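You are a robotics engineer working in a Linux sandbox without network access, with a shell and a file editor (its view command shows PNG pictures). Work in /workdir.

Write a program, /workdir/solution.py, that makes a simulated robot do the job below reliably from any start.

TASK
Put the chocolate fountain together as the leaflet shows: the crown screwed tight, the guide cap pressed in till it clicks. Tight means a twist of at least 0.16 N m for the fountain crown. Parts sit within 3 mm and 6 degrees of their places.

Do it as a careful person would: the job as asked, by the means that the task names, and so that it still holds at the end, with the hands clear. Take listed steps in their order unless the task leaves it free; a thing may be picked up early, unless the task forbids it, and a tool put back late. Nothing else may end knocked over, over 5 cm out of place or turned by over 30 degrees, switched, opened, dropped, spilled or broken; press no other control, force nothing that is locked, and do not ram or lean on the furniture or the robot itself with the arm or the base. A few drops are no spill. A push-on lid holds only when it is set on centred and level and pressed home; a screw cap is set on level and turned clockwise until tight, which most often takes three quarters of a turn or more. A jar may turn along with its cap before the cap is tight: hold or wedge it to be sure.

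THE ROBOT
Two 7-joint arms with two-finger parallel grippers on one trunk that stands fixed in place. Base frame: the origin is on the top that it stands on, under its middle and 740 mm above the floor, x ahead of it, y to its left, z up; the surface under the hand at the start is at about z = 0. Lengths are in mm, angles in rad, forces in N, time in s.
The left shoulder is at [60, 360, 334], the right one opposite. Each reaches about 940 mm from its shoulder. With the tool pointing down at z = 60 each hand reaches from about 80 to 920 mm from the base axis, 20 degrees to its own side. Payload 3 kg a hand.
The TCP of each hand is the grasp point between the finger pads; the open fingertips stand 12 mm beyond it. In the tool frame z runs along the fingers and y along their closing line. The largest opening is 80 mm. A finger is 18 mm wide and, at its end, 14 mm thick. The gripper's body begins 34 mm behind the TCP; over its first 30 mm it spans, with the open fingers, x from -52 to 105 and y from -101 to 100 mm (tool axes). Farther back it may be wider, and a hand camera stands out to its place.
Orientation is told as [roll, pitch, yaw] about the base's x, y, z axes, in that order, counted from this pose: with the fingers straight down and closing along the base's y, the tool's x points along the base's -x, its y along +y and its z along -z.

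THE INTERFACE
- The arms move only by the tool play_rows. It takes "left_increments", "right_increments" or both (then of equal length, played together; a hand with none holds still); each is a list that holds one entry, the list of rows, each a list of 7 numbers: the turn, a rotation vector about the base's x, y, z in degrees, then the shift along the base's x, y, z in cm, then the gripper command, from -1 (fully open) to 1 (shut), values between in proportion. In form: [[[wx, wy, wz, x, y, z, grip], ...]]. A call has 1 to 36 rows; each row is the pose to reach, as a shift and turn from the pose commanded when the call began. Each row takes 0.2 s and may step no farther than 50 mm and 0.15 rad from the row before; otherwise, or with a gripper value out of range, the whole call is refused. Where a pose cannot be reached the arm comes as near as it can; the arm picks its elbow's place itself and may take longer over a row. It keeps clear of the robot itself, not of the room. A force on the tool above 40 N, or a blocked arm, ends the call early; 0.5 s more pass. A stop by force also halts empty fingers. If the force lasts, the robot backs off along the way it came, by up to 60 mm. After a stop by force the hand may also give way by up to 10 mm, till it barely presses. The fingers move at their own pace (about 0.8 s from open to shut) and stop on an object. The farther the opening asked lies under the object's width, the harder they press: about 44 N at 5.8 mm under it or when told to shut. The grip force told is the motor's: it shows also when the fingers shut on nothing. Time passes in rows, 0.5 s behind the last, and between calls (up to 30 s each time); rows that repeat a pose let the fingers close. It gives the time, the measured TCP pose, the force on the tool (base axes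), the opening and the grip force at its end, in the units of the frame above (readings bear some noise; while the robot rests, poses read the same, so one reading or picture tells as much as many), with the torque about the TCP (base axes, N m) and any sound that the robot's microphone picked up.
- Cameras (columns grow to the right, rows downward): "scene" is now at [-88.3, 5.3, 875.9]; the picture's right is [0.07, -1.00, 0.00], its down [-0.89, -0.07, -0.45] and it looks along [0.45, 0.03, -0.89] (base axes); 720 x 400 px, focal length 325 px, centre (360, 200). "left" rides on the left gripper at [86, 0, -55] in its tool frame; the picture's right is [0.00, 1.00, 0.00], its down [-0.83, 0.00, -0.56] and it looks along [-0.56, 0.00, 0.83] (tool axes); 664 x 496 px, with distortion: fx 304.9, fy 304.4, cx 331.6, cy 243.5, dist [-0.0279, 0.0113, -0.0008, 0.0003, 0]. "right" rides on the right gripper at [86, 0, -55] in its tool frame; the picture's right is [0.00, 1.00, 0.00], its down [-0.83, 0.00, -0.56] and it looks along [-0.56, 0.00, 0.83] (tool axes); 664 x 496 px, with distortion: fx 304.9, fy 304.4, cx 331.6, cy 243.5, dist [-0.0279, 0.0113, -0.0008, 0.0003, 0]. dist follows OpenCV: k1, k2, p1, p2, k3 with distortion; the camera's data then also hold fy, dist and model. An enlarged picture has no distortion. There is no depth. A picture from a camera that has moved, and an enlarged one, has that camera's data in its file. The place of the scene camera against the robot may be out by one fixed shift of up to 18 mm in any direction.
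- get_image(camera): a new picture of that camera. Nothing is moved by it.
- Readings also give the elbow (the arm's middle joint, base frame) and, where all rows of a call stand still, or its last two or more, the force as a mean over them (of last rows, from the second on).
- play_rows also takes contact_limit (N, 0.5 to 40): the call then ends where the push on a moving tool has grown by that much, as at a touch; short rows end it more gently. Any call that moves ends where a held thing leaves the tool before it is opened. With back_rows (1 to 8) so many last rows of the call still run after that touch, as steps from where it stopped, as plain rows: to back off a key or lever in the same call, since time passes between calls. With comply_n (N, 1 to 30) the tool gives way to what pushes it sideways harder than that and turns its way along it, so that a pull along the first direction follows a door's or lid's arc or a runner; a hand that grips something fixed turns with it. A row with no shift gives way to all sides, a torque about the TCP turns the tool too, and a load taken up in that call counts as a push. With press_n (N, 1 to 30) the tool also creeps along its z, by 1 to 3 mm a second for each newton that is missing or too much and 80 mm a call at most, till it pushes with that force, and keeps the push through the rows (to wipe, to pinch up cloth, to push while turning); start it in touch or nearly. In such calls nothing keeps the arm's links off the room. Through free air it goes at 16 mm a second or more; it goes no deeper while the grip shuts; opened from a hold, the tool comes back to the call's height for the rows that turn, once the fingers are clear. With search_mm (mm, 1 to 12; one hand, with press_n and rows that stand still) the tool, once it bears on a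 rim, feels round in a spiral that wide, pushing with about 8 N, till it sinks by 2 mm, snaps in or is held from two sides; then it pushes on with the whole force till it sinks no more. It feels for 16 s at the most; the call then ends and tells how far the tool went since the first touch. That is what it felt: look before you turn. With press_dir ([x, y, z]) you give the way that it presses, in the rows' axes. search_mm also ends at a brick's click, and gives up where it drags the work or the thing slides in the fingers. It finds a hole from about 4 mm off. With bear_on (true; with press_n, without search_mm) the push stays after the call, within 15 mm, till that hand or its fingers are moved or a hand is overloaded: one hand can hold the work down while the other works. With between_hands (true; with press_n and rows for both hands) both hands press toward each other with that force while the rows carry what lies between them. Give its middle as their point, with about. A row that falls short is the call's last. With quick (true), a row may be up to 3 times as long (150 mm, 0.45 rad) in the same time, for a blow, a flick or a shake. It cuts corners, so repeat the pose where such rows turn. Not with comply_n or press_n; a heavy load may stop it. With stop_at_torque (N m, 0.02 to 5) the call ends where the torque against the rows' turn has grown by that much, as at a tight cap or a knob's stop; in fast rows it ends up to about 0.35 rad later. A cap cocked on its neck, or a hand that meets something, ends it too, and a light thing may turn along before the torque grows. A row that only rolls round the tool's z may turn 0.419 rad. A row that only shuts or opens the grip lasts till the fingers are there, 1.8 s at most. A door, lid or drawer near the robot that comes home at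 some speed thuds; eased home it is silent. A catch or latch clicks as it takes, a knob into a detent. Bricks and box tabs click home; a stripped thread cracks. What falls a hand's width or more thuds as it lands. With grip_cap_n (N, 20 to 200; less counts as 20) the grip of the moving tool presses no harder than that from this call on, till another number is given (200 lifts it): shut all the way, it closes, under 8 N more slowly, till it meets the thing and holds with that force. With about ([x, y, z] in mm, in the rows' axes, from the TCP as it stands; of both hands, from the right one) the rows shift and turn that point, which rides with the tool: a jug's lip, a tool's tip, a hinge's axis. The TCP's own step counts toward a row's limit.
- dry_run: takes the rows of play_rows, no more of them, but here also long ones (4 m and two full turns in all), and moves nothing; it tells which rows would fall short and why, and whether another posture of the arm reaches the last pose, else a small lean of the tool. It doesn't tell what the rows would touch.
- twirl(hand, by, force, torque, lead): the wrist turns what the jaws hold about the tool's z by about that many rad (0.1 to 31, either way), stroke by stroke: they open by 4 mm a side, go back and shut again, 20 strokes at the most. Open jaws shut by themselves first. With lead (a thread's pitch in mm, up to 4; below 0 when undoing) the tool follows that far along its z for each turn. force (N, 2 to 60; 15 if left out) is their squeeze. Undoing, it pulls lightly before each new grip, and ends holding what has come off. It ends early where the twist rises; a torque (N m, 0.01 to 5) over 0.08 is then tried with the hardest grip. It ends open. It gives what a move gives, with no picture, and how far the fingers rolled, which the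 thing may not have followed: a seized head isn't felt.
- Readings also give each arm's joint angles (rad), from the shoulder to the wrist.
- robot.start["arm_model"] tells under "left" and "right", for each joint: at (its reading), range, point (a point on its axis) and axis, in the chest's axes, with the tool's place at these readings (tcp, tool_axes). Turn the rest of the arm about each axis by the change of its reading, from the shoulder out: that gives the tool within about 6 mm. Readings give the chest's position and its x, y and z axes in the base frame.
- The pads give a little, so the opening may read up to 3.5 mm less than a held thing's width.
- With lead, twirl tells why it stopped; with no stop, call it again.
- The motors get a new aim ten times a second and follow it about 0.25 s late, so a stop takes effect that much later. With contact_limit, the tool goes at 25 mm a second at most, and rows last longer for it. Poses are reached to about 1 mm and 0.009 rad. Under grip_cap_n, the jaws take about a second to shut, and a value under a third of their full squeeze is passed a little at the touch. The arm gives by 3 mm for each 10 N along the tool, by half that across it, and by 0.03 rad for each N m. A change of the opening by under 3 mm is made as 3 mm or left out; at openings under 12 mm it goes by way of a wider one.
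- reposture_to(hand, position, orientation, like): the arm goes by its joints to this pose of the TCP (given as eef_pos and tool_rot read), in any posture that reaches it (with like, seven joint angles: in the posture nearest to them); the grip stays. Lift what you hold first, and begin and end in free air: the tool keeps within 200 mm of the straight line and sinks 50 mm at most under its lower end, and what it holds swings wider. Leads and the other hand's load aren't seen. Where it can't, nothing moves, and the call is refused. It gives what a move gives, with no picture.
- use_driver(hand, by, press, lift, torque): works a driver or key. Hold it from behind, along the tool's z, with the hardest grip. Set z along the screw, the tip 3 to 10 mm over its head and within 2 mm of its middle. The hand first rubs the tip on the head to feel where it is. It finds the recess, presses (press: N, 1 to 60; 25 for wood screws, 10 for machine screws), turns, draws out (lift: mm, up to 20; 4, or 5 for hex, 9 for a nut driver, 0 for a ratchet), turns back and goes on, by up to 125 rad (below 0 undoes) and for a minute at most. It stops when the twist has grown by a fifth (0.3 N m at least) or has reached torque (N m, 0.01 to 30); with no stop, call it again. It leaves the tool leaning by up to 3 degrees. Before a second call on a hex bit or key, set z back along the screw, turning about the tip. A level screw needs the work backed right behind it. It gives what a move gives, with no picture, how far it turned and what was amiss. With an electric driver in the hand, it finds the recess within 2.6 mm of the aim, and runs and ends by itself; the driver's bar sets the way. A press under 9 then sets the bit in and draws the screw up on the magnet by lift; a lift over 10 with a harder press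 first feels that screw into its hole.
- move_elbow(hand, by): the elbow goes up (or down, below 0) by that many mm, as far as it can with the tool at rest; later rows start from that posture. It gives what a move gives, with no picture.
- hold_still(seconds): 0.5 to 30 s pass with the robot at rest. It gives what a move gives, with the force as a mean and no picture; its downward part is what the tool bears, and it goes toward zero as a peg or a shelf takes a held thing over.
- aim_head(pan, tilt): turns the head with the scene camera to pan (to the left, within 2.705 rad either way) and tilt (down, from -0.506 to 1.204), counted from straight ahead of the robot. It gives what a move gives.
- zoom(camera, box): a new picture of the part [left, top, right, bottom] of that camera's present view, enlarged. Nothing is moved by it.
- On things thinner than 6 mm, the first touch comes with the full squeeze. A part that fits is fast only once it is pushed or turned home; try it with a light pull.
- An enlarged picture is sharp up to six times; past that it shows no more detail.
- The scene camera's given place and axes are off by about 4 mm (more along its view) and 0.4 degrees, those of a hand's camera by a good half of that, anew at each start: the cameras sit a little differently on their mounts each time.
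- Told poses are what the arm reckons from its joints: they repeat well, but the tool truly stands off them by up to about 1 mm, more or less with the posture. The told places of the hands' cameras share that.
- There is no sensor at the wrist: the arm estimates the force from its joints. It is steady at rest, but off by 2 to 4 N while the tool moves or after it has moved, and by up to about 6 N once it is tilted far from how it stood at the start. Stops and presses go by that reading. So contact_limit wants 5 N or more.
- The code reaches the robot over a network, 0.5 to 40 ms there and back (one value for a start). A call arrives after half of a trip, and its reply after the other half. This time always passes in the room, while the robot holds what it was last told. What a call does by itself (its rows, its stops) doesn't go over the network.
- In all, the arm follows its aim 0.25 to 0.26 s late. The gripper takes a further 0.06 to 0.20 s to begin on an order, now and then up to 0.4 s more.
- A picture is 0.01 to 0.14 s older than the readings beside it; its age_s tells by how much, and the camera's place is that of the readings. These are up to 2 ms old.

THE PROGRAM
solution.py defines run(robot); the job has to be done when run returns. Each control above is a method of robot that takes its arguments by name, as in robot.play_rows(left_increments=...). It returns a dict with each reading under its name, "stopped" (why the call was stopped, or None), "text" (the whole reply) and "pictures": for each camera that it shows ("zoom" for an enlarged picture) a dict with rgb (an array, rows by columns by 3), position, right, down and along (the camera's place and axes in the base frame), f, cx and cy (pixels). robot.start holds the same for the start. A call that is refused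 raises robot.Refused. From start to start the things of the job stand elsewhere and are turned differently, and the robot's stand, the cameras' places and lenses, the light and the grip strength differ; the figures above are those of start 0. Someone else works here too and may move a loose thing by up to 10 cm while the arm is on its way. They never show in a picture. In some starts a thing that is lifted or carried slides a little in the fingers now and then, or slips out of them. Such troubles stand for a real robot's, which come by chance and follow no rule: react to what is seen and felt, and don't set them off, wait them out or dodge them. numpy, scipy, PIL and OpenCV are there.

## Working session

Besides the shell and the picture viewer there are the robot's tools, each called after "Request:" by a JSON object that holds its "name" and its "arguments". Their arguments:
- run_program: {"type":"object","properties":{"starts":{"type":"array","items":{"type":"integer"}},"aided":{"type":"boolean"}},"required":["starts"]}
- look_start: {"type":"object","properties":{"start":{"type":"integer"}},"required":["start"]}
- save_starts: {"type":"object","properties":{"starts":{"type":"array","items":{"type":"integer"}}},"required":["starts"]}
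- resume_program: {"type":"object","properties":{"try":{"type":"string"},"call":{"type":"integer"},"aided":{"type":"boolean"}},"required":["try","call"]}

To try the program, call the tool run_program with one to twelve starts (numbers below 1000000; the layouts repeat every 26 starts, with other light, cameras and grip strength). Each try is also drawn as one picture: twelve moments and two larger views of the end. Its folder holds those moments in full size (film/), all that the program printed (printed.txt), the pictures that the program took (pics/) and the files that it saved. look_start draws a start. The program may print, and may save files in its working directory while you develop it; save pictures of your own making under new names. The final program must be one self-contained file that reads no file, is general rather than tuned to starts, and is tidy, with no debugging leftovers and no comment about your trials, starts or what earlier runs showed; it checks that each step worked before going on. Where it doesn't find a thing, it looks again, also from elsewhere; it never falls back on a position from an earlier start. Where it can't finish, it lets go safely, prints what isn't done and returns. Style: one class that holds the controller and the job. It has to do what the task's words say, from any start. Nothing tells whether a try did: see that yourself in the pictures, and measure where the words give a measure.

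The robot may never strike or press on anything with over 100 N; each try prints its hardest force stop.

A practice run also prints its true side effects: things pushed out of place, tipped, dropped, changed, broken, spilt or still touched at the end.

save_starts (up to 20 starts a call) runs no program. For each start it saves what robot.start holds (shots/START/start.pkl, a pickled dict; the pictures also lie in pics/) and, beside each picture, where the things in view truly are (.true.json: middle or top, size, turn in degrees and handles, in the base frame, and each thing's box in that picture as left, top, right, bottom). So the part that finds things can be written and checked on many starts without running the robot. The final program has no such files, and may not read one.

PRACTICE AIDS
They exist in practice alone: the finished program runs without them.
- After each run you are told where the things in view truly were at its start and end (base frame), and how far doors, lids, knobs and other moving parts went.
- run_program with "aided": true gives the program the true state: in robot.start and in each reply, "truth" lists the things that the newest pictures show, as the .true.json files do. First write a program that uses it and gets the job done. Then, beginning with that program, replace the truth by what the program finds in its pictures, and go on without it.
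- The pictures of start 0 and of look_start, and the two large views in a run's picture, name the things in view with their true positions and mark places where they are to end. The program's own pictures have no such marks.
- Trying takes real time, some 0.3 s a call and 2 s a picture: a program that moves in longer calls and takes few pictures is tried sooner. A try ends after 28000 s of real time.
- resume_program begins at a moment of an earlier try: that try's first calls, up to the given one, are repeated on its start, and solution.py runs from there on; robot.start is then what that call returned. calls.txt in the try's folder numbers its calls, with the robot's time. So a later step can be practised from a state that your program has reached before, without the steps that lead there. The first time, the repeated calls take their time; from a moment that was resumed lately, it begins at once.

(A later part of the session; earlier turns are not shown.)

```bash
cd /workdir; cat src/e_job.py
```

```text
# ---------------------------------------------------------------- the controller and the job

class FountainBuilder:
    """One arm works at a time while the other waits at the side. A setback raises RuntimeError.

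    A thing is "seen" when its pose is roughly known and "exact" when it has been measured close up.
    """

    def __init__(self, robot):
        self.robot, self.readings, self.lens = robot, dict(robot.start), {}
        self.arms = [Record(name=name, side=side, opening=80, lens_error=None,
                            shoulder=np.add(robot.start["chest position"], robot.start["arm_model"][name]["point"][0]))
                     for name, side in (("left", 1), ("right", -1))]
        for self.arm in self.arms:
            self.learn_lens(self.arm.name, robot.start, self.tool())
        self.fountain = Record(shape=BASE, pose=None, seen=False, exact=False)
        self.parts = [Record(shape=shape, pose=None, seen=False, exact=False, clicked=False, grip=grip, width=width,
                             seat=seat, play=play) for shape, grip, width, seat, play in STEPS]
        self.fixtures, self.board, self.held, self.hold = [], pose(), None, None

    # ------------------------------------------------------------ the job

    def run(self):
        try:
            self.persist(self.survey)
            self.persist(self.measure_base)
            while self.parts:
                part = self.parts[0]
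                self.persist(self.install, part)
                self.fountain.shape = stacked(self.fountain.shape, part.shape, part.seat)
                self.parts.pop(0)
            self.persist(self.park)
            print("The fountain is together: the crown is tight and the cap has clicked.")
        except (RuntimeError, self.robot.Refused) as trouble:
            print(f"Stopped: {trouble}. Not done:", ", ".join(part.shape.name for part in self.parts) or "parking")
            self.let_go()

    def persist(self, action, *arguments):
        for left in reversed(range(8)):
            try:
                return action(*arguments)
            except RuntimeError as trouble:
                if not left:
                    raise
                print(f"Trying again: {trouble}.")
                self.back_off()

    def back_off(self):
        """Rises clear of the work, with the part if it is still in the fingers."""
        if not self.held:
            self.set_opening(min(80, self.gap() + 18))
        rise = self.fountain.shape.height + 50 + (self.held.grip if self.held else TIP) - self.tool()[2, 3]
        self.follow([moved(self.tool(), Z * max(rise, 0))], 15)

    def let_go(self):
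        for action in (self.back_off, self.set_aside, self.park):
            try:
                if self.held or action != self.set_aside:
                    action()
            except (RuntimeError, self.robot.Refused) as trouble:
                print(f"While letting go: {trouble}.")

    def install(self, part):
        """Gets a part onto its seat from wherever it is, and makes it fast there."""
        finish = {SMALL.name: self.seat_tiers, CROWN.name: self.tighten_crown, CAP.name: self.press_cap}
        for _ in range(12):
            if self.held and angle(self.hold[:3, 2], -Z) < 0.15 and self.serves(self.arm, part):
                self.insert(part)
            elif self.held:
                self.set_aside()
            elif self.on_axis(part) and self.is_seated(part, part.play + 2.5):
                return finish[part.shape.name](part) if part.shape.name in finish else None
            else:
                self.take(part)
        raise RuntimeError(f"the {part.shape.name} does not get onto its seat")

    def on_axis(self, part):
        return part.pose is not None and np.hypot(*apply(np.linalg.inv(self.fountain.pose), part.pose[:3, 3])[:2]) < 6

    def serves(self, arm, part):
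        """Whether an arm reaches high enough over the fountain to fit the part."""
        return strain(arm, stance(arm, self.fountain.pose, self.fountain.shape.height + part.grip + 25, 0)) < 1.5

    # ------------------------------------------------------------ taking and setting down

    def take(self, part):
        name = part.shape.name
        if not (part.seen and self.on_axis(part)):
            self.locate(part)
        plan = self.plan_grasp(part, self.arms)
        self.use(plan.arm)
        top = (*middle(part.shape, part.pose)[:2], skeleton(part.shape, part.pose)[:, 2].max())
        self.travel(self.viewpoint(top, top[2] + 45, 0, roll_of(plan.arm, plan.tool)), plan.opening)
        if self.inspect(part, enough=0.3) < 0.72 or not stands(part):
            if not self.examine(part, part.pose, 0.55):
                raise RuntimeError(f"the {name} can't be made out")
        plan = self.plan_grasp(part, [self.arm])
        plan = plan if plan.cost < BARRED else self.plan_grasp(part, self.arms)
        part.exact = False
        if plan.cost >= BARRED:
            raise RuntimeError(f"no hand can get at the {name}")
        self.use(plan.arm)
        up = self.fountain.pose[:3, 2] if self.on_axis(part) else upward(plan.tool)
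        self.travel(self.over(part, plan.tool, up, 10), plan.opening)
        if self.feel_way(plan.tool) > 3:
            raise RuntimeError(f"the hand met something on its way to the {name}")
        self.set_opening(0)
        if self.gap() < EMPTY or stands(part) and abs(self.gap() - part.width) > 5:
            raise RuntimeError(f"the fingers did not close on the {name}")
        self.held, self.hold = part, np.linalg.inv(self.tool()) @ part.pose
        self.hold[1, 3] -= apply(np.linalg.inv(self.tool()), plan.tool[:3, 3])[1]  # the fingers centre it
        if part.shape is AUGER and stands(part) and len(self.fixtures) == 1:
            self.fixtures.append((PEG, part.pose))
        self.move([moved(self.tool(), 40 * up)], 10)

    @staticmethod
    def over(part, tool, up, gap):
        """The tool drawn back till its fingertips are a gap over the part."""
        return moved(tool, ((skeleton(part.shape, part.pose) @ up).max() + gap
                            - (apply(tool, fingers(part.width)) @ up).min()) * up)

    def plan_grasp(self, part, arms):
        """The easiest way to take a part: along its axis, else aslant, else anyhow so as to get it into the open."""
        shape, plans = part.shape, []
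        aslant = [(lean, 4 * abs(lean) + 5 * (abs(lean) > STEEPEST)) for lean in leans_for(part) if lean]
        ways = [(part.pose, part.grip, 18, [(0, 0)]), (part.pose, min(part.grip, shape.height - 2), 18, aslant)]
        if slender(shape) and not stands(part):
            ways += [(part.pose, height, 24, [(-1.55, 20), (1.55, 20)]) for height in (70, 25)]
        elif bulk(shape) < 30 and not stands(part):
            ways.append((pose(middle(shape, part.pose)), 0, 28, [(lean, 20) for lean in (-0.5, -0.25, 0, 0.25, 0.5)]))
        floor = skeleton(shape, part.pose)[:, 2].min()
        for where, height, spare, leans in ways:
            options = []
            for arm in arms:
                detour, serves = effort(arm, part.pose[:3, 3]) + 0.3 * (arm is not self.arm), self.serves(arm, part)
                for (lean, cost), roll in product(leans, np.linspace(-3.1, 3.1, 41)):
                    tool = stance(arm, where, height, roll, lean)
                    if tool[2, 2] < -0.5:
                        tips = apply(tool, fingers(part.width + spare))
                        lift = max(0, (np.maximum(self.grounded(tips)[:, 2], floor) + 2 - tips[:, 2]).max())
                        cost += detour + 5 * (cost > 0 or not serves) + lift / 4 + BARRED * (lift > 9)
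                        options.append((cost, arm, moved(tool, lift * upward(tool))))
            plans.append(self.easiest(options, min(80, part.width + spare), part))
            if plans[-1].cost < 6:
                break
        return min(plans, key=lambda plan: plan.cost)

    def set_aside(self):
        """Puts the held part down, as upright as the hand allows, where it is easy to take and to fit."""
        part, shape = self.held, self.held.shape
        self.inspect_hold()
        lean = angle(self.hold[:3, 2], -Z)
        tilt = next((tilt for tilt in ((0, np.pi / 2) if slender(shape) else np.arange(0, lean, 0.1))
                     if abs(lean - tilt) < STEEPEST and apply(self.lowered(0 * Z, 0, tilt), HAND)[:, 2].min() > 8), lean)
        size = bulk(shape) if tilt else shape.radius
        spots = apply(self.board, box((size - 365, size - 125, 0), (365 - size, 125 - size, 0), 25))
        low, high = (np.minimum(self.from_things(spots + rise * Z), self.from_trunk(spots + rise * Z))
                     for rise in (0, PALM + 10 + (0 if tilt else part.grip)))
        efforts = {arm.name: np.array([effort(arm, spot) for spot in spots]) for arm in self.arms}
        cost = (np.maximum(size + 35 - low, 0) / 3 + np.maximum(110 - high, 0) / 15 + efforts[self.arm.name]
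                + np.min([efforts[arm.name] + 9 * (not self.serves(arm, part)) for arm in self.arms], axis=0)
                + np.linalg.norm(spots - self.tool()[:3, 3], axis=1) / 1000)
        if lean > 0.7:  # the hand must be able to lean either way there
            cost += np.maximum(abs(np.hypot(*(spots - self.arm.shoulder)[:, :2].T) - 450) - 60, 0) / 20
        tool = self.easiest([(cost[k], self.arm, self.lowered(spots[k], yaw, tilt)) for k in np.argsort(cost)[:30]
                             for yaw in np.arange(16) * np.pi / 8], part.width + 14).tool
        self.travel(moved(tool, 25 * Z))
        if self.feel_way(moved(tool, -4 * Z)) > 12:
            raise RuntimeError(f"the spot for the {shape.name} is not free")
        self.release(upward(tool))

    def lowered(self, spot, yaw, tilt):
        """The tool pose in which the held part, tilted so as to right the hand, just touches down on a spot."""
        shape, tool = self.held.shape, pose(turn=Z * yaw) @ np.linalg.inv(self.hold)
        tool = moved(tool, turn=tilt * unit(swing(tool[:3, 2], -Z)))
        lowest = apply(tool, np.vstack([skeleton(shape, self.hold), fingers(self.gap())]))[:, 2].min()
        return moved(tool, spot - (*middle(shape, tool @ self.hold)[:2], lowest))

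    def release(self, up):
        """Takes the push off first, or a finger that still bears on the part would drag it along."""
        part, push = self.held, self.readings[self.arm.name + "_force"] @ up
        part.pose = self.tool() @ self.hold
        self.follow([moved(self.tool(), (GIVE * max(push, 0) + 0.5) * up)])
        self.held = None
        self.set_opening(part.width + 14)
        self.move([self.over(part, self.tool(), up, 18)], 15)

    # ------------------------------------------------------------ fitting

    def insert(self, part):
        """Lines the held part up over the fountain, lowers it as far as it goes and lets go."""
        top = self.fountain.shape.height
        above = top + (25 if part.shape.keyed else 12)
        self.aim(part, above)
        if not self.inspect_hold():
            return self.set_aside()
        axis, seat = self.fountain.pose[:3, 2], self.fountain.pose @ pose(Z * part.seat)
        yaw = heading((self.tool() @ self.hold)[:3, 0] @ seat[:3, :3])
        tool = seat @ pose(turn=Z * (yaw - part.shape.keyed * wrap(yaw, np.pi / 2))) @ np.linalg.inv(self.hold)
        self.move([moved(tool, (height - part.seat) * axis) for height in (above, top + 3)], 25)
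        self.settle(moved(tool, (top + 3 - part.seat) * axis))
        # The palm must stay over the auger's tip, so the lower rings slide the last of their way down the tube.
        lowest = max(-2, top + 3 - PALM - self.height_of(tool))
        goal, allowed = moved(tool, lowest * axis), max(0, part.play - lowest) + 2
        if self.feel_way(goal) > allowed and self.coax(part, goal) > allowed:
            raise RuntimeError(f"the {part.shape.name} did not go on")
        return self.release(axis)

    def aim(self, part, above):
        """Holds the part beside the fountain's top, and measures that top with the same camera."""
        for _ in range(3):
            if not self.fountain.exact:
                self.measure_base()
            yaws = np.arange(0, 2 * np.pi, np.pi / (2 if part.shape.keyed else 12))
            tools = [self.fountain.pose @ pose(Z * above, Z * yaw) @ np.linalg.inv(self.hold) for yaw in yaws]
            tool = self.easiest([(0, self.arm, tool) for tool in tools], part.width + 14).tool
            beside = [moved(tool, side * (part.shape.radius + 28) * tool[:3, 1]) for side in (-1, 1)]
            self.travel(min(beside, key=lambda option: strain(self.arm, option)
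                            + np.linalg.norm((option - self.tool())[:2, 3]) / 100))
            if self.inspect_top():
                return
        raise RuntimeError("the fountain's top can't be made out")

    def coax(self, part, goal):
        """Pushes lightly while turning a keyed part to and fro, or while feeling round with a plain one."""
        start, axis = self.tool(), self.fountain.pose[:3, 2]
        if part.shape.keyed:
            for yaw in np.radians([3, -3, 6, -6, 9, -9, 12, -12]):
                sunk = self.height_of(start) - self.height_of(self.tool())
                if sunk < 4:
                    self.follow([moved(start, -sunk * axis, yaw * axis, self.fountain.pose[:3, 3])], rest=3, press_n=6)
        else:
            self.follow([start], rest=3, press_n=8, search_mm=3)
        return self.feel_way(moved(self.tool(), (self.height_of(goal) - self.height_of(self.tool())) * axis))

    def height_of(self, where):
        """Height over the fountain's foot, along its axis."""
        return (where - self.fountain.pose)[:3, 3] @ self.fountain.pose[:3, 2]

    def rise(self, part):
        return self.height_of(part.pose) - part.seat

    def wring(self, height, opening, force, stroke=STROKE, **limit):
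        """Presses the fingertips on what is at this height and turns it clockwise by one stroke.

        Returns the height at the stroke's end and how far it turned.
        """
        axis = self.fountain.pose[:3, 2]
        over = stance(self.arm, self.fountain.pose, height + TIP + 8, roll_of(self.arm, self.tool()))
        if self.arm.opening != opening:
            self.travel(moved(over, 20 * axis), opening)
            self.move([over], 8)
        start = stance(self.arm, self.fountain.pose, height + TIP + 3, self.arm.side * stroke / 2)
        self.spin(self.arm.side * (roll_of(self.arm, start) - roll_of(self.arm, self.tool())))
        self.settle(start)
        self.follow([self.tool()], rest=4, press_n=force)
        if force > 20:
            drift = np.cross(axis, np.cross((self.tool() - start)[:3, 3], axis))
            self.follow([moved(self.tool(), -1.5 * drift)], press_n=force)
        self.spin(-stroke, press_n=force, **limit)
        sunk, push = height + TIP - self.height_of(self.tool()), self.readings[self.arm.name + "_force"] @ axis
        turn = self.arm.side * (roll_of(self.arm, start) - roll_of(self.arm, self.tool()))
< truncated lines 263-451 >
...at stands under the hand. Returns how well it matched."""
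        shape, doubt, shifts = thing.shape, (3, 3, 0.1, 0.2), grid(slack, 1.5)
        views, place = self.close_ups(thing, thing.pose, slack), [middle(shape, thing.pose)]
        fit = measure(views, shape, spun(shape, [moved(thing.pose, rise * Z) for rise in rises]), shifts, doubt)
        if fit.match < 0.75:
            other = measure(views, shape, upright(shape, place) + leaning(shape, place), shifts, doubt)
            fit = max(fit, other, key=lambda fit: fit.match)
        thing.seen = thing.exact = fit.match > enough
        if not thing.seen:
            raise RuntimeError(f"the {shape.name} is not where it was")
        thing.pose = levelled(views, shape, fit.pose)
        return fit.match

    def examine(self, part, guess, enough):
        """Works out from two sides how a part lies. Says whether it is there."""
        shape, place, views = part.shape, middle(part.shape, guess), []
        self.turn_to(place)
        for roll in (0.9, -0.9):
            self.travel(self.viewpoint(place, place[2] + bulk(shape) + 70, 0, roll), 80)
            views.append(self.look(place, bulk(shape) + 16, self.solids(part)))
        under = self.grounded(place[None])
        guesses = [guess] + fallen(shape, under)
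        if np.linalg.norm((place - self.fountain.pose[:3, 3])[:2]) < BASE.radius + bulk(shape):
            guesses += fallen(shape, under, self.fountain)
        fit = attitude(views, shape, guesses)
        part.seen = part.exact = fit.match > enough
        if part.seen:
            part.pose = levelled(views, shape, fit.pose)
        return part.seen

    def inspect_hold(self):
        """Measures how the held part sits in the fingers. Says whether it could."""
        part, tool = self.held, self.tool()
        where, (across, closing, along) = tool @ self.hold, tool[:3, :3].T
        views = self.close_ups(part, where)
        fit = measure(views, part.shape, [where], grid(2, 1, across, along), (1, 1, 0.015, 0.1))
        if fit.match < 0.8:
            guesses = [moved(where, turn=closing * tip, about=tool[:3, 3]) for tip in np.linspace(-0.2, 0.2, 13)]
            slid = measure(views, part.shape, guesses, grid(9, 1, across, along), (1, 1, 0.03, 0.1))
            fit = slid if slid.match > fit.match + 0.05 else fit
        if fit.match > 0.45:
            self.hold = np.linalg.inv(tool) @ fit.pose
        return fit.match > 0.45

    def inspect_top(self):
        """Measures where the fountain's top is. Says whether it was there."""
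        fountain, axis = self.fountain, self.fountain.pose[:3, 2]
        load = [(self.held.shape, self.tool() @ self.hold)]
        view = self.look(apply(fountain.pose, Z * (fountain.shape.height - 12)), 28, load)
        fit = measure([view], fountain.shape, [fountain.pose], grid(6, 1), (2, 0.3, 1e-4, 0.1))
        fountain.seen = fountain.exact = fit.match > 0.4
        if fountain.seen:
            top = apply(fit.pose, Z * fountain.shape.height)
            where = moved(fit.pose, turn=swing(fit.pose[:3, 2], axis), about=top)
            fountain.pose = moved(where, -self.height_of(where) * axis)
        return fountain.seen

    def inspect_seat(self, part):
        """Measures a part that has been set on the fountain, from a second side if need be."""
        fountain, axis, roll = self.fountain, self.fountain.pose[:3, 2], roll_of(self.arm, self.tool())
        seat = moved(part.pose, -self.rise(part) * axis)
        top = apply(fountain.pose, Z * max(part.seat + part.shape.height, fountain.shape.height))
        for turn in (roll, roll - np.copysign(1.5, roll)):
            self.travel(self.viewpoint(top, top[2] + 30, 30, turn), 80)
            fit = measure(self.close_ups(part, seat, 14), part.shape, [seat], np.arange(-3, 14, 0.7)[:, None] * axis,
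                          (0.5, 2, 0.01, 0.1))
            part.seen = fit.match > 0.5 and np.linalg.norm(np.cross(fit.pose[:3, 3] - top, axis)) < 3.5
            if part.seen:
                part.pose = fit.pose
                return

    def is_seated(self, part, tolerance):
        self.inspect_seat(part)
        seated = part.seen and self.rise(part) < tolerance
        if seated and part.shape is AUGER:  # from now on its flight tells the fountain's yaw
            yaw = heading(part.pose[:3, 0] @ self.fountain.pose[:3, :3])
            self.fountain.pose = self.fountain.pose @ pose(turn=Z * yaw)
        return seated

    def learn_lens(self, camera, reply, carrier):
        view = view_of(reply["pictures"][camera])
        mount = pose(view.eye)
        mount[:3, :3] = view.axes
        self.lens[camera] = Record(mount=np.linalg.inv(carrier) @ mount, focal=view.focal, centre=view.centre,
                                   size=np.array(view.rgb.shape[1::-1]))

    def look(self, place, radius, solids=(), camera=None):
        """An enlarged view of a ball, from the working hand's camera unless another is named."""
        lens, carrier = self.lens[camera or self.arm.name], pose() if camera else self.tool()
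        local = apply(np.linalg.inv(carrier @ lens.mount), place)
        scale = lens.focal / max(local[2], 1)
        half = lens.size / 2 * np.clip(2 * radius * scale / lens.size[1], 1 / 6, 0.99)
        centre = np.clip(lens.centre + local[:2] * scale, half, lens.size - half)
        corners = np.hstack([centre - half, centre + half]).tolist()
        view = view_of(self.call("zoom", camera=camera or self.arm.name, box=corners)["pictures"]["zoom"])
        view.solids += solids
        if not camera:
            view.solids += [(FINGER, carrier @ pose((0, side * (self.gap() / 2 + 8), -PALM))) for side in (-1, 1)]
            if self.arm.lens_error is not None:
                view.eye -= carrier[:3, :3] @ self.arm.lens_error
        return view

    # ------------------------------------------------------------ keeping clear

    def easiest(self, options, opening, but=None):
        """The best of some (cost, arm, tool pose), counting also strain, turning and lack of room."""
        plans, best = [], Record(cost=np.inf, arm=self.arm, tool=self.tool(), opening=opening)
        for cost, arm, tool in options:
            turn, stretch = abs(roll_of(arm, tool) - roll_of(arm, self.tool(arm))), strain(arm, tool)
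            cost += stretch + 0.1 * turn + BARRED * (stretch > 2.4)
            plans.append(Record(cost=cost, arm=arm, tool=tool, opening=opening))
        for plan in sorted(plans, key=lambda plan: plan.cost):
            if plan.cost >= best.cost:
                break
            room = self.room(plan.arm, plan.tool, opening, but)
            plan.cost += 0.02 * max(0, 25 - room) ** 2 + BARRED * (room < 1.5)
            if plan.cost < min(best.cost, BARRED) and plan.tool[2, 2] > -0.95:
                plan.cost += BARRED * (not self.reaches(plan.arm, plan.tool))
            best = min(best, plan, key=lambda plan: plan.cost)
        return best

    def reaches(self, arm, tool):
        start = self.tool(arm)
        way = arc(arm, start, moved(tool, 80 * Z))[3::3] + [moved(tool, 80 * Z), tool]
        text = self.robot.dry_run(**self.rows(arm, start, way))["text"]
        return "fall short" not in text or arm is not self.arm and "other arm" in text

    def loose(self):
        return [part for part in self.parts if part is not self.held]

    def solids(self, but=None):
        return self.fixtures + [(thing.shape, thing.pose) for thing in [self.fountain] + self.loose()
                                if thing.pose is not None and thing is not but]

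    def room(self, arm, tool, opening, but=None, body=HAND):
        """The gap that the hand and the forearm leave to everything else. Flat ground needs less of it."""
        body, wrist = apply(tool, body), wrist_of(arm, tool)
        elbow = (wrist + arm.shoulder) / 2 + 230 * Z
        points = np.vstack([body, apply(tool, fingers(opening)), wrist, wrist + (elbow - wrist) / 4])
        girth = np.repeat([0, 60], [len(points) - 2, 2])
        return min((self.from_things(points, but) - girth).min(), self.from_trunk(body).min(),
                   2.5 * (body - self.grounded(body))[:, 2].min())

    def from_things(self, points, but=None):
        return np.min([np.full(len(points), 500)] + [distance(*solid, points) for solid in self.solids(but)], axis=0)

    def from_trunk(self, points):
        """Distance from the head's mast and from the pedestals, which widen into the shoulders."""
        girth = np.interp(points[:, 2], (180, 260), (108, 135))
        return np.min([np.hypot(*points[:, :2].T) - 45]
                      + [np.hypot(*(points - arm.shoulder)[:, :2].T) - girth for arm in self.arms], axis=0)

    def clear_height(self, tool, lowest, margin):
        """The first height from the lowest up where the hand and its load have a margin, else the roomiest."""
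        body = np.vstack([HAND, skeleton(self.held.shape, self.hold)]) if self.held else HAND
        opening, options = max(self.gap(), self.arm.opening), []
        for height in np.arange(lowest, max(440, lowest + 1), 15):
            room = self.room(self.arm, moved(tool, (height - tool[2, 3]) * Z), opening, body=body)
            if room > margin:
                return height
            options.append((height / 100 - room, height))
        return min(options)[1]

    # ------------------------------------------------------------ moving

    def use(self, arm):
        for self.arm in self.arms:
            if self.arm is not arm:
                self.park()
        self.arm = arm
        if arm.lens_error is None and any(thing.seen for thing in [self.fountain] + self.loose()):
            self.calibrate()

    def park(self):
        """Swings the arm aside, and further round if the other may need the room at its shoulder."""
        arm = self.arm
        crowded = any(part.seen and np.linalg.norm((part.pose[:3, 3] - arm.shoulder)[:2]) < 280 for part in self.parts)
        bearing = 1.5 if crowded else 0.7
        if arm.side * heading(self.tool()[:3, 3] - arm.shoulder) < bearing - 0.1:
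            self.travel(stance(arm, pose(arm.shoulder, Z * arm.side * bearing) @ pose(520 * X), 20, 0.8))

    def travel(self, goal, opening=None):
        """Goes to a pose by a way that keeps clear of everything. A part is carried no higher than it must be."""
        ends, way = np.array([self.tool()[:3, 3], goal[:3, 3]]), arc(self.arm, self.tool(), goal)
        self.arm.opening = opening or self.arm.opening
        lows, rises = [], []
        for tool in way:
            away = np.hypot(*(ends - tool[:3, 3])[:, :2].T)
            lows.append(max(ends[:, 2].min(), *(ends[:, 2] - np.maximum(away - 110, 0))) if self.held else tool[2, 3])
            rises.append(self.clear_height(tool, lows[-1], min(35, 8 + away.min() / 3)) - lows[-1])
        heights = lows + maximum_filter1d(rises, 3)
        heights = np.minimum(np.maximum.accumulate(heights), np.maximum.accumulate(heights[::-1])[::-1])
        self.move([moved(tool, (height - tool[2, 3]) * Z) for tool, height in zip(way, heights)] + [goal])

    def move(self, way, step=45):
        """A move through free air that has to arrive."""
        stopped = self.follow(way, step, rest=1)
        if stopped or np.linalg.norm((self.tool() - way[-1])[:3, 3]) > 10:
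            raise RuntimeError(f"the {self.arm.name} hand did not get there ({stopped or 'out of reach'})")

    def settle(self, goal):
        for _ in range(2):
            shift, turn = (self.tool() - goal)[:3, 3], turn_between(self.tool(), goal)
            if np.linalg.norm(shift) > 0.4 or np.linalg.norm(turn) > 0.005:
                self.follow([goal])

    def feel_way(self, goal):
        """Moves slowly till the goal or a touch. Returns how much of the way is left."""
        left = np.inf
        while left > 2.5:
            before, stopped = left, self.follow([goal], 4.9, contact_limit=7)
            left = np.linalg.norm((self.tool() - goal)[:3, 3])
            if not stopped or before - left < 1.5:
                break
        return left

    def spin(self, yaw, **options):
        """Rolls the tool about its own axis, anticlockwise as seen from above."""
        start = self.tool()
        way = [start @ pose(turn=-Z * turn) for turn in np.linspace(0, yaw, 2 + int(abs(yaw) / 0.35))[1:]]
        stopped = self.follow(way, turn_step=0.4, rest=1, **options)
        if stopped and "torque grew" not in stopped:
            raise RuntimeError("the hand was stopped while turning")

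    def follow(self, way, step=45, turn_step=0.14, rest=0, **options):
        """Plays a way of tool poses. Returns why it was stopped, if it was."""
        poses = [self.tool()]
        for goal in way:
            last = poses[-1]
            shift, turn = (goal - last)[:3, 3], turn_between(last, goal)
            count = 1 + int(max(np.linalg.norm(shift) / step, np.linalg.norm(turn) / turn_step))
            poses += [moved(last, shift * share, turn * share) for share in np.arange(1, count + 1) / count]
        poses += poses[-1:] * rest
        for first in range(0, len(poses) - 1, 36):
            rows = self.rows(self.arm, poses[first], poses[first + 1:first + 37])
            stopped = self.call("play_rows", **rows, **options)["stopped"]
            if self.held and (self.gap() < EMPTY or "left the tool" in (stopped or "")):
                self.lose_part()
            if stopped:
                return stopped
        return None

    def lose_part(self):
        """A part that slips out over the fountain's axis may have landed on its seat; else it is on the ground."""
        part, self.held = self.held, None
        part.pose, part.seen = self.tool() @ self.hold, False
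        if not self.on_axis(part):
            part.pose = pose(self.grounded(part.pose[None, :3, 3])[0])
        raise RuntimeError(f"the {part.shape.name} slipped out")

    @staticmethod
    def rows(arm, origin, way):
        rows = [[*np.degrees(turn_between(origin, where)), *(where - origin)[:3, 3] / 10, 1 - arm.opening / 40]
                for where in way]
        return {arm.name + "_increments": [np.array(rows).tolist()]}

    def set_opening(self, opening):
        self.arm.opening = opening
        self.follow([self.tool()])

    def call(self, name, **arguments):
        reply = getattr(self.robot, name)(**arguments)
        self.readings.update(reply)
        if self.parts and any(line.startswith("heard") and "snap" in line for line in reply["text"].splitlines()):
            self.parts[0].clicked = True
        return reply

    def tool(self, arm=None):
        name = (arm or self.arm).name
        turn = Rotation.from_euler("xyz", self.readings[name + "_tool_rot"]).as_rotvec()
        return pose(self.readings[name + "_eef_pos"], turn) @ DOWN

    def gap(self):
        return self.readings[self.arm.name + "_finger_gap"]


def run(robot):
    FountainBuilder(robot).run()
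```

```bash
cd /workdir; sed -n 258,455p src/e_job.py
```

```text
            drift = np.cross(axis, np.cross((self.tool() - start)[:3, 3], axis))
            self.follow([moved(self.tool(), -1.5 * drift)], press_n=force)
        self.spin(-stroke, press_n=force, **limit)
        sunk, push = height + TIP - self.height_of(self.tool()), self.readings[self.arm.name + "_force"] @ axis
        turn = self.arm.side * (roll_of(self.arm, start) - roll_of(self.arm, self.tool()))
        self.follow([moved(self.tool(), (GIVE * max(push, 0) + 5 + sunk * (sunk > 7)) * axis)])
        if sunk > 7:
            raise RuntimeError("the fingertips slid off what they were turning")
        return height - sunk, turn

    def seat_tiers(self, part):
        """The upper tiers can catch on their spacers; turning the top one under a push settles both."""
        for force in (9, 9, 14, 9, 14, 18):
            if part.seen and self.rise(part) > 1.2:
                height = self.height_of(part.pose) + 15
                for _ in range(2):
                    height = self.wring(height, 44, force)[0]
                self.move([moved(self.tool(), 45 * self.fountain.pose[:3, 2])], 15)
                self.inspect_seat(part)
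        if not part.seen or self.rise(part) > 2.8:
            raise RuntimeError("the tiers do not settle")

    def tighten_crown(self, part):
        """Runs the crown down, then tightens it under a hard push, which keeps the tube from turning along."""
        height, tight = self.height_of(part.pose) + CROWN.height, False
        for _ in range(8):
            before, height = height, self.wring(height, 36, 11)[0]
            if before - height < 0.9 and height < part.seat + CROWN.height + 1.2:
                break
        height = self.wring(height, 36, 30, 1.5)[0]
        for margin in (1.6, 1.6, 1.6, 1.6, 1.3, 1.3, 1.1, 1.1):
            if not tight:
                height, turn = self.wring(height, 36, 30, 1.5, stop_at_torque=margin * TIGHT)
                tight = turn < 1.2
        self.move([moved(self.tool(), 30 * self.fountain.pose[:3, 2])], 15)
        if not (self.is_seated(part, 1.5) and tight):
            raise RuntimeError("the crown is not tight on its seat")

    def press_cap(self, part):
        """Pushes on the cap's knob with the shut fingertips, ever harder, till it clicks."""
        axis = self.fountain.pose[:3, 2]
        touch = stance(self.arm, self.fountain.pose, part.seat + CAP.height + TIP, roll_of(self.arm, self.tool()))
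        self.set_opening(0)
        self.travel(moved(touch, 12 * axis))
        self.feel_way(moved(touch, -3 * axis))
        for force, deeper in ((18, 0), (30, 0), (None, 3), (None, 7)):
            if not part.clicked:
                self.follow([moved(self.tool(), -deeper * axis)], rest=5, **({"press_n": force} if force else {}))
        self.follow([moved(self.tool(), 45 * axis)], 15)
        if not (self.is_seated(part, 1.5) and part.clicked):
            raise RuntimeError("the cap has not clicked home")

    # ------------------------------------------------------------ finding things

    def survey(self):
        """With both arms out of the way, the head camera finds the board, the leaflet and the parts."""
        for self.arm in self.arms:
            self.park()
        self.call("aim_head", pan=0.0, tilt=1.05)
        self.learn_lens("scene", self.call("get_image", camera="scene"), pose())
        view = self.look((400, 0, 0), 450, camera="scene")
        guesses = [pose((450, 0, BOARD_TOP), Z * yaw) for yaw in np.arange(0, np.pi, 0.025)]
        board = search([view], BOARD, guesses, grid(240, 7), (10, 0.1, 0.001, 0.03), cropped=False)
        if board.match < 0.5:
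            raise RuntimeError("the board can't be seen")
        view.known.append((BOARD, board.pose))
        guesses = [pose((300, 0, 0), Z * yaw) for yaw in np.arange(0, 2 * np.pi, 0.05)]
        leaflet = search([view], LEAFLET, guesses, grid(400, 7), (10, 0.1, 0.001, 0.05), cropped=False)
        self.board, self.fixtures = board.pose, [(LEAFLET, leaflet.pose)]
        self.take_stock([self.look(place, 215, camera="scene") for place in self.stations()], self.everywhere(), 0.5)
        for part in self.parts:
            if not part.seen and self.fountain.seen:  # most likely the base hides it
                part.pose = moved(pose(self.fountain.pose[:3, 3]), 120 * unit(self.fountain.pose[:3, 3] * (1, 1, 0)))

    def measure_base(self):
        self.locate(self.fountain)
        height = max(210, self.fountain.shape.height + 60 + (self.held.grip if self.held else 0))
        self.travel(self.viewpoint(self.fountain.pose[:3, 3], height, 40 if self.held else 0))
        self.inspect(self.fountain)

    def stations(self):
        return apply(self.board, [(along, 0, 0) for along in (-290, 0, 290)])

    def everywhere(self):
        return apply(self.board, box((-400, -160, 0), (400, 160, 0), 81))

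    def grounded(self, points):
        """The places on the board or the table under these points."""
        on_board = (abs(apply(np.linalg.inv(self.board), points)[:, :2]) < (396, 156)).all(1)
        return np.column_stack([points[:, :2], BOARD_TOP * on_board])

    def take_stock(self, views, places, enough):
        """Finds what the views should show: first where it was, then upright or leaning at these places."""
        loose = sorted(self.loose(), key=lambda part: PLAINEST_FIRST.index(part.shape.name))
        wanted = [thing for thing in [self.fountain] + loose
                  if not thing.seen or min(off_centre(view, thing.pose[:3, 3]) for view in views) < 0.85]
        for stage, needed in enumerate((0.55, 0.7, enough)):
            for thing in [thing for thing in wanted if thing.seen or stage]:
                shape = thing.shape
                guesses = upright(shape, places) if stage else spun(shape, [thing.pose])
                guesses += leaning(shape, places) if stage == 2 else []
                doubt = (5, 3, 0.08 if stage == 2 else 0.02, 0.3)
                fit = search(views, shape, guesses, grid(50 if stage else 25, 2.5), doubt, cropped=False)
                thing.seen = fit.quality > needed
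                if thing.seen:
                    wanted = [other for other in wanted if other is not thing]
                    if not thing.exact or np.linalg.norm((fit.pose - thing.pose)[:2, 3]) > 6:
                        thing.pose, thing.exact = fit.pose, False
                    for view in views:
                        view.known.append((shape, fit.pose))
                        view.solids.append((shape, fit.pose))

    def locate(self, thing):
        """Looks from above where the thing was; failing that, over the whole board, from two sides."""
        rounds = [(self.stations(), roll, self.everywhere(), 0.58) for roll in (0.8, -1.2)]
        if thing.pose is not None:
            last = self.grounded(middle(thing.shape, thing.pose)[None])
            rounds.insert(0, (last, None, last + grid(160, 80), 0.66))
        for targets, roll, places, enough in rounds:
            views = [self.overlook(target, roll) for target in targets]
            self.take_stock(views, places, enough)
            if thing.seen or thing is not self.fountain and self.rummage(thing, views, places, roll):
                return
        raise RuntimeError(f"the {thing.shape.name} can't be found")

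    def rummage(self, part, views, places, roll):
        """Looks for a part that has fallen over, or into the pan. Says whether it was found."""
        shape, fountain, guesses = part.shape, self.fountain, fallen(part.shape, self.grounded(places))
        for _ in range(2):
            fit = search(views, shape, guesses, grid(42, 2.5), ANY_WAY_UP, cropped=False)
            if fit.quality < 0.48:
                break
            if self.examine(part, fit.pose, 0.62):
                return True
            for view in views:
                view.known.append((shape, fit.pose))
        view = self.overlook(apply(fountain.pose, 70 * Z), roll, 120)
        view.traced.append((fountain.shape, fountain.pose))
        ring = apply(fountain.pose, 50 * round_about_z(np.arange(6) * np.pi / 3)[0])
        fit = search([view], shape, fallen(shape, ring, fountain), grid(30, 2.5), ANY_WAY_UP, cropped=False)
        return fit.quality > 0.42 and self.examine(part, fit.pose, 0.62)

    def overlook(self, place, roll=None, radius=190):
        """A view from high over a place; with no roll given, from where the fountain doesn't hide it."""
        self.turn_to(place)
        if roll is None:
            offset = (self.fountain.pose[:3, 3] - place)[:2]
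            facing = wrap(self.arm.side * (heading(offset) - tool_yaw(self.arm, place, 0)))
            roll = np.clip(facing, -1.8, 1.8) if 40 < np.linalg.norm(offset) < 200 else 0.8
        self.travel(self.viewpoint(place, 310 + (self.held.grip if self.held else 0), 60, roll))
        return self.look(place, radius)

    def turn_to(self, place):
        if not self.held:
            self.use(min(self.arms, key=lambda arm: effort(arm, place) + 0.3 * (arm is not self.arm)))

    def viewpoint(self, place, height, back, roll=0.8):
        """A pose in easy reach from which the hand's camera sees a place."""
        options = []
        for turn, further, rise in product(roll + np.linspace(-3, 3, 13), (0, 50, 100, 150), (0, 35, 90)):
            tool = stance(self.arm, pose((*place[:2], rise)), height, turn) @ pose(X * (back + further))
            options.append((2 * strain(self.arm, tool) + abs(turn - roll) + further / 50 + rise / 25, self.arm, tool))
        return self.easiest(options, 80).tool

    def calibrate(self):
        """Seen from three sides, a part seems to shift by the error in the camera's given place."""
        def worth(thing):
            awkward = strain(self.arm, stance(self.arm, thing.pose, 210, 0)) > 1 or thing.pose[2, 2] < 0.9995
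            return thing.shape.radius - 100 * awkward

        mark = max((thing for thing in [self.fountain] + self.loose() if thing.seen), key=worth)
        rates, places = [], []
        for roll in (1.6, 0, -1.6):
            self.travel(stance(self.arm, pose(mark.pose[:3, 3]), max(165, mark.shape.height + 60), roll), 80)
            self.inspect(mark, 25, (-5, 0, 5))
            rates.append(np.hstack([np.eye(3)[:, :2], self.tool()[:3, :3]]))
            places.append(mark.pose[:3, 3] - BOARD_TOP * Z)
        solution, misfit = np.linalg.lstsq(np.vstack(rates), np.hstack(places), rcond=None)[:2]
        if misfit[0] > 6:
            raise RuntimeError(f"the {mark.shape.name} did not keep still")
        self.arm.lens_error, mark.pose[:3, 3] = solution[2:], (*solution[:2], BOARD_TOP)

    # ------------------------------------------------------------ measuring things

    def close_ups(self, thing, where, slack=10):
        """A view of the whole thing and, for the auger, a closer one of its flight's end."""
        shape, others = thing.shape, self.solids(thing)
        views = [self.look(middle(shape, where), bulk(shape) + slack, others)]
        if shape is AUGER:
            views.append(self.look(apply(where, Z * (shape.height - 20)), 18 + slack, others))
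        return views

    def inspect(self, thing, slack=10, rises=(0,), enough=0.55):
        """Measures a thing that stands under the hand. Returns how well it matched."""
        shape, doubt, shifts = thing.shape, (3, 3, 0.1, 0.2), grid(slack, 1.5)
        views, place = self.close_ups(thing, thing.pose, slack), [middle(shape, thing.pose)]
        fit = measure(views, shape, spun(shape, [moved(thing.pose, rise * Z) for rise in rises]), shifts, doubt)
        if fit.match < 0.75:
```

```bash
cd /workdir; cat src/a_geometry.py src/b_shapes.py src/c_parts.py
```

```text
"""Puts the chocolate fountain together with two arms.

Every part is a turned shape. It is found by matching its outline to the edges in a picture: from
the head camera to learn roughly where it is, then from the hand's camera before it is taken,
while it is held and before it is fitted. Touch tells when it is home. Units are mm, rad and N.
"""
from itertools import product
from types import SimpleNamespace as Record

import cv2
import numpy as np
from scipy.ndimage import maximum_filter1d
from scipy.spatial.transform import Rotation

X, Y, Z = np.eye(3)


# ---------------------------------------------------------------- poses (4 x 4 matrices)

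def pose(place=(0, 0, 0), turn=(0, 0, 0)):
    """The pose at a place, turned by a rotation vector."""
    matrix = np.eye(4)
    matrix[:3, :3] = cv2.Rodrigues(np.array(turn, float))[0]
    matrix[:3, 3] = place
    return matrix


def apply(matrix, points):
    return np.asarray(points, float) @ matrix[:3, :3].T + matrix[:3, 3]


def moved(matrix, shift=(0, 0, 0), turn=(0, 0, 0), about=None):
    """A pose turned about a point (its own origin by default), then shifted, in base axes."""
    about = matrix[:3, 3] if about is None else np.asarray(about, float)
    return pose(about + shift, turn) @ pose(-about) @ matrix


def turn_between(start, end):
    return Rotation.from_matrix(end[:3, :3] @ start[:3, :3].T).as_rotvec()


def swing(start, end):
    """The shortest turn that takes one unit vector to another."""
    axis = np.cross(start, end)
    size = np.linalg.norm(axis)
    return axis / size * np.arctan2(size, start @ end) if size > 1e-9 else np.pi * X * (start @ end < 0)


def angle(first, second):
    return float(np.linalg.norm(swing(first, second)))


def heading(vector):
    return float(np.arctan2(vector[1], vector[0]))


def wrap(value, period=2 * np.pi):
    return (value + period / 2) % period - period / 2


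def unit(vectors):
    return vectors / np.maximum(np.linalg.norm(vectors, axis=-1, keepdims=True), 1e-9)


def grid(reach, step, first=X, second=Y):
    """Shifts that cover a square in the plane of two directions."""
    ticks = np.arange(-round(reach / step), round(reach / step) + 1) * step
    return (ticks[:, None, None] * first + ticks[None, :, None] * second).reshape(-1, 3)


# ---------------------------------------------------------------- shapes
# An edge sample is a row of: point, direction, the normals of its two faces, and 1 if it is sharp.

RADII = np.arange(0, 84, 2)


def edge_rows(points, directions, first, second, sharp=True):
    columns = [np.broadcast_to(c, np.shape(points)) for c in (points, directions, first, second)]
    return np.column_stack(columns + [np.full(len(points), float(sharp))])


def straight_edge(start, end, first, second, spacing=1.0):
    start, end = np.array(start, float), np.array(end, float)
    count = max(2, int(np.linalg.norm(end - start) / spacing))
    points = start + (np.arange(count)[:, None] + 0.5) / count * (end - start)
    return edge_rows(points, unit(end - start), first, second)


def round_about_z(angles):
    """Outward and forward directions along a circle."""
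    cos, sin = np.cos(angles), np.sin(angles)
    return np.column_stack([cos, sin, 0 * cos]), np.column_stack([-sin, cos, 0 * cos])


def square_post(foot, shoulder, top, tip=2.0):
    """Edges of an 8 mm square drive post with a tapered tip."""
    rows = []
    for out, side in zip(*round_about_z(np.arange(4) * np.pi / 2)):
        slope = [unit(d * (top - shoulder) + (4 - tip) * Z) for d in (out, side)]
        corner, peak = 4 * (out + side), tip * (out + side) + top * Z
        rows += [straight_edge(corner + foot * Z, corner + shoulder * Z, out, side, 0.5),
                 straight_edge(corner + shoulder * Z, peak, *slope, 0.5),
                 straight_edge(corner + shoulder * Z, corner - 8 * side + shoulder * Z, out, slope[0], 0.5),
                 straight_edge(peak, peak - 2 * tip * side, slope[0], Z, 0.5)]
    return np.vstack(rows)


def screw_flight(radius, core, foot, top, pitch, thickness):
    """Edges of the auger's flight. Its upper end points along x."""
    angles = -np.arange(0, (top - foot) / pitch * 2 * np.pi, 1 / radius)
    out, forward = round_about_z(angles)
    rim = radius * out + (top + angles * pitch / (2 * np.pi))[:, None] * Z
    along = unit(forward * radius + Z * pitch / (2 * np.pi))
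    up = np.cross(out, along)
    return np.vstack([edge_rows(rim, along, out, up), edge_rows(rim - thickness * Z, along, out, -up),
                      straight_edge((core, 0, top), (radius, 0, top), Y, Z, 0.2)])


def turned(name, profile, extra=None, flight=None, black=False, bowl=False):
    """A shape turned from a profile of (radius, height) points that has its material on the left.

    Extra edges make it keyed. Creases, the edges inside its outline, hardly show on black or white.
    Its relief is its height at each of RADII; only a bowl is wide enough to reach into.
    """
    profile = np.array(profile, float)
    normals = unit(np.diff(profile, axis=0)[:, ::-1] * (1, -1))
    rows = [] if extra is None else [extra]
    for (radius, height), before, after in zip(profile, np.roll(normals, 1, axis=0), normals):
        if radius > 0:
            out, forward = round_about_z(np.linspace(0, 2 * np.pi, int(2 * np.pi * radius), endpoint=False))
            rows.append(edge_rows(radius * out + height * Z, forward, before[0] * out + before[1] * Z,
                                  after[0] * out + after[1] * Z, before @ after < 0.85))
    edges, relief = np.vstack(rows), np.full(len(RADII), -np.inf)
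    skin = np.vstack([*np.linspace(profile[:-1], profile[1:], 60),
                      np.column_stack([np.hypot(*edges[:, :2].T), edges[:, 2]])])
    np.maximum.at(relief, np.round(skin[:, 0] / RADII[1]).astype(int), skin[:, 1])
    return Record(name=name, faces=np.hstack([profile[:-1], profile[1:]]), normals=normals, edges=edges,
                  relief=relief if bowl else np.maximum.accumulate(relief[::-1])[::-1], flight=flight, black=black,
                  creases=0.35 if black or flight else 0.8, keyed=extra is not None,
                  radius=profile[:, 0].max(), height=profile[:, 1].max())


def stacked(lower, upper, height):
    """One shape made of two that share their axis."""
    flight = upper.flight and tuple(np.add(upper.flight, (0, 0, height, height, 0, 0)))
    return Record(name="fountain", faces=np.vstack([lower.faces, upper.faces + (0, height, 0, height)]),
                  normals=np.vstack([lower.normals, upper.normals]),
                  edges=np.vstack([lower.edges, upper.edges + height * np.eye(13)[2]]),
                  relief=np.maximum(lower.relief, upper.relief + height), flight=flight, black=False,
                  creases=upper.creases, keyed=upper.keyed and not flight,
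                  radius=lower.radius, height=max(lower.height, height + upper.height))


def rod(radius, length):
    return turned("rod", [(0, 0), (radius, 0), (radius, length), (0, length)])


def frame(name, loops):
    """A shape that is only edges: closed loops of corner points."""
    edges = np.vstack([straight_edge(start, end, Z, -Z, 4) for loop in loops for start, end in zip(loop, loop[1:])])
    return Record(name=name, faces=np.zeros((0, 4)), normals=np.zeros((0, 2)), edges=edges, flight=None, black=False,
                  creases=1.0, radius=np.hypot(*edges[:, :2].T).max(), height=edges[:, 2].max())


def box(low, high, spacing=12):
    """Points that fill a box."""
    ticks = [np.linspace(a, b, int(np.ceil((b - a) / spacing)) + 1) for a, b in zip(low, high)]
    return np.stack(np.meshgrid(*ticks), -1).reshape(-1, 3)


def middle(shape, where):
    return apply(where, Z * shape.height / 2)


def bulk(shape):
    """The radius of a ball round a shape."""
    return np.hypot(shape.radius, shape.height / 2)


def slender(shape):
    return shape.height > 3 * shape.radius


def skeleton(shape, where):
    """Enough points on a shape's edges to tell what it touches."""
    return apply(where, shape.edges[::9, :3])


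def distance(shape, where, points):
    """How far each point is from a shape and from all that lies under it."""
    x, y, z = apply(np.linalg.inv(where), points).T
    if shape is LEAFLET:
        return np.max([abs(x) - 210, z - 264, y - 96, 0.5 * z - 0.865 * (y + 96)], axis=0) - 10
    solid = np.isfinite(shape.relief)
    return np.hypot(np.hypot(x, y)[:, None] - RADII[solid], np.maximum(z[:, None] - shape.relief[solid], 0)).min(1)


def tier(name, radius):
    dome = [(18 + (radius - 18.1) * share, height) for share, height in ((1, 1), (0.79, 7), (0.46, 13.3), (0, 17))]
    return turned(name, dome + [(18, 35), (15.3, 35), (15.3, 18.5), (16.5, 14), (radius - 3, 1), dome[0]])


FLIGHT = (11, 4, 18, 111.7, 17.1, 2)
BASE = turned("base", [(0, 3), (62.3, 3), (65.8, 7), (59, 56), (80.3, 86), (75.7, 86), (54.9, 60), (12.45, 60),
                       (12.45, 69), (10.95, 72), (0, 72)], square_post(72, 80, 83), bowl=True)
COUPLING = turned("drive coupling", [(0, 0), (10.95, 0), (10.95, 14), (0, 14)], square_post(14, 23, 26), black=True)
AUGER = turned("auger", [(0, 0), (10, 0), (10, 14), (4, 14), (4, 114), (2.5, 114), (2.5, 128), (1.2, 130), (0, 130)],
               screw_flight(*FLIGHT), FLIGHT)
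TUBE = turned("riser tube", [(12.9, 0), (25, 0), (25, 4), (18, 4), (18, 44), (15, 44), (15, 144.5), (14, 148),
                             (12.9, 148), (12.9, 0)])
LARGE, MIDDLE, SMALL = tier("large tier", 58), tier("middle tier", 47), tier("small tier", 36)
SPACER = turned("spacer", [(16.3, 0), (18.95, 0), (18.95, 20), (16.3, 20), (15.3, 18), (15.3, 2), (16.3, 0)],
                black=True)
CROWN = turned("crown", [(16, 0), (20, 0), (20, 18), (25, 26), (22.4, 26), (17.1, 18), (13.3, 18), (12.4, 16),
                         (12.4, 9), (16, 9), (16, 0)])
CAP = turned("guide cap", [(0, 0), (10.8, 0), (11.8, 2), (11.8, 6), (15, 6), (15, 9), (9, 9), (9, 27), (7, 29),
                           (0, 29)], black=True)
BOARD = frame("board", [[(-390, -150, 0), (390, -150, 0), (390, 150, 0), (-390, 150, 0), (-390, -150, 0)]])
LEAFLET = frame("leaflet", [[(-210, -96, 2), (-210, 56, 264), (210, 56, 264), (210, -96, 2), (-210, -96, 2)],
                            [(-210, -20, 2), (-210, 96, 2), (210, 96, 2), (210, -20, 2)],
                            [(-126, 80, 2), (-126, 36, 190)], [(126, 80, 2), (126, 36, 190)]])
PEG = rod(6, 11)  # the auger stands on it
BOARD_TOP = 12.0
PLAINEST_FIRST = [shape.name for shape in (TUBE, LARGE, MIDDLE, SMALL, AUGER, CROWN, SPACER, CAP, COUPLING)]

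# The leaflet's steps: the part, the height on it where it is gripped, its width there, the height
# of its seat over the base's foot, and how far above that it may rest when it is first set on.
STEPS = [(COUPLING, 15, 22, 72, 0), (AUGER, 101, 22, 86, 0), (TUBE, 128, 30, 60, 0),
         (LARGE, 35, 36, 87, 0), (SPACER, 19, 38, 122, 0), (MIDDLE, 35, 36, 125, 2.5), (SPACER, 19, 38, 160, 2.5),
         (SMALL, 32, 36, 163, 5), (CROWN, 24, 49, 199, 6), (CAP, 32, 18, 211.2, 1.2)]
THREAD_PITCH = 2.0
TIGHT = 0.16  # N m


# ---------------------------------------------------------------- the arms
# An arm's roll is its last joint's angle from the middle of its range. Hand points are in the tool frame.

DOWN = pose(turn=np.pi * Y)
PALM, TIP = 34, 12  # behind and beyond the TCP
HAND = np.vstack([box((-22, -101, -PALM), (22, 101, -PALM)), box((-32, -101, -95), (32, 101, -70), 24),
                  box((-52, -15, -85), (-30, 15, -45)), box((32, -13, -80), (105, 13, -46), 15),
                  box((-45, -80, -150), (45, 45, -115), 24)])
FINGER = rod(8, PALM + TIP)
ROLL_MIDDLE, STROKE = -np.pi / 4, 4.9
GIVE = 0.43  # mm per N along the tool
STEEPEST = 1.35  # the hand's greatest lean from upright
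EMPTY = 6  # shut fingers with less of a gap hold nothing
BARRED = 100  # the cost of a pose that can't be used


def fingers(opening):
    return np.array([(x, side * (opening / 2 + y), z) for side in (-1, 1) for x in (-9, 9)
                     for y, z in ((0, TIP), (14, TIP), (26, -20))])


def upward(tool):
    """The steepest direction in which open fingers slide off a thing."""
    return unit(Z - tool[2, 1] * tool[:3, 1])


def tool_yaw(arm, place, roll):
    return heading(place - arm.shoulder) + arm.side * (roll + ROLL_MIDDLE)


def roll_of(arm, tool):
    return wrap(arm.side * (heading(-tool[:3, 0]) - tool_yaw(arm, tool[:3, 3], 0)))


def stance(arm, where, height, roll, lean=0):
    """The tool on a thing's axis, so high over its foot, pointing down that axis or leaning from it."""
    place = apply(where, Z * height)
    return pose(place, swing(Z, where[:3, 2])) @ pose(turn=Z * tool_yaw(arm, place, roll)) @ pose(turn=Y * lean) @ DOWN


def stands(part):
    return part.pose[2, 2] > 0.8


def leans_for(part):
    """The leans from a part's axis at which the hand's body keeps off the part that it grips."""
    bodies = {lean: apply(pose(Z * part.grip, Y * lean) @ DOWN, HAND) for lean in np.arange(-10, 11) / 4}
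    return [lean for lean, body in bodies.items() if all(distance(part.shape, pose(), body[body[:, 2] > 0]) > 4)]


def wrist_of(arm, tool):
    return apply(tool, 88 * unit(apply(np.linalg.inv(tool), arm.shoulder) * (1, 1, 0)) - 207 * Z)


def strain(arm, tool):
    """Near 0 for an easy pose; over 2 where the arm is at the end of its reach or of its roll."""
    span = np.linalg.norm(wrist_of(arm, tool) - arm.shoulder)
    return max(0, span - 675) / 18 + max(0, 275 - span) / 25 + (roll_of(arm, tool) / 2.3) ** 4


def effort(arm, place):
    """The strain of working at a place on the board and over it."""
    crowding = max(0, 380 - np.linalg.norm((place - arm.shoulder * (1, -1, 1))[:2])) / 100
    return crowding + sum(strain(arm, stance(arm, pose(place), height, 0)) for height in (30, 260))


def arc(arm, start, end):
    """Poses from start to end that go round the shoulder and keep the roll within its range."""
    polar, leans = [], []
    for tool in (start, end):
        out, yaw = tool[:3, 3] - arm.shoulder, tool_yaw(arm, tool[:3, 3], roll_of(arm, tool))
        polar.append(np.array([heading(out), np.hypot(*out[:2]), out[2], yaw]))
        leans.append(pose(turn=-Z * yaw) @ moved(tool, -tool[:3, 3]))
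    change, tip = polar[1] - polar[0], turn_between(*leans)
    length = np.linalg.norm([change[0] * max(polar[0][1], polar[1][1]), change[1], change[2]])
    way = []
    for share in np.linspace(0, 1, 2 + int(max(length / 42, np.linalg.norm([change[3], *tip]) / 0.135))):
        bearing, reach, rise, yaw = polar[0] + share * change
        place = arm.shoulder + (reach * np.cos(bearing), reach * np.sin(bearing), rise)
        way.append(pose(place, Z * yaw) @ moved(leans[0], turn=share * tip))
    return way
```

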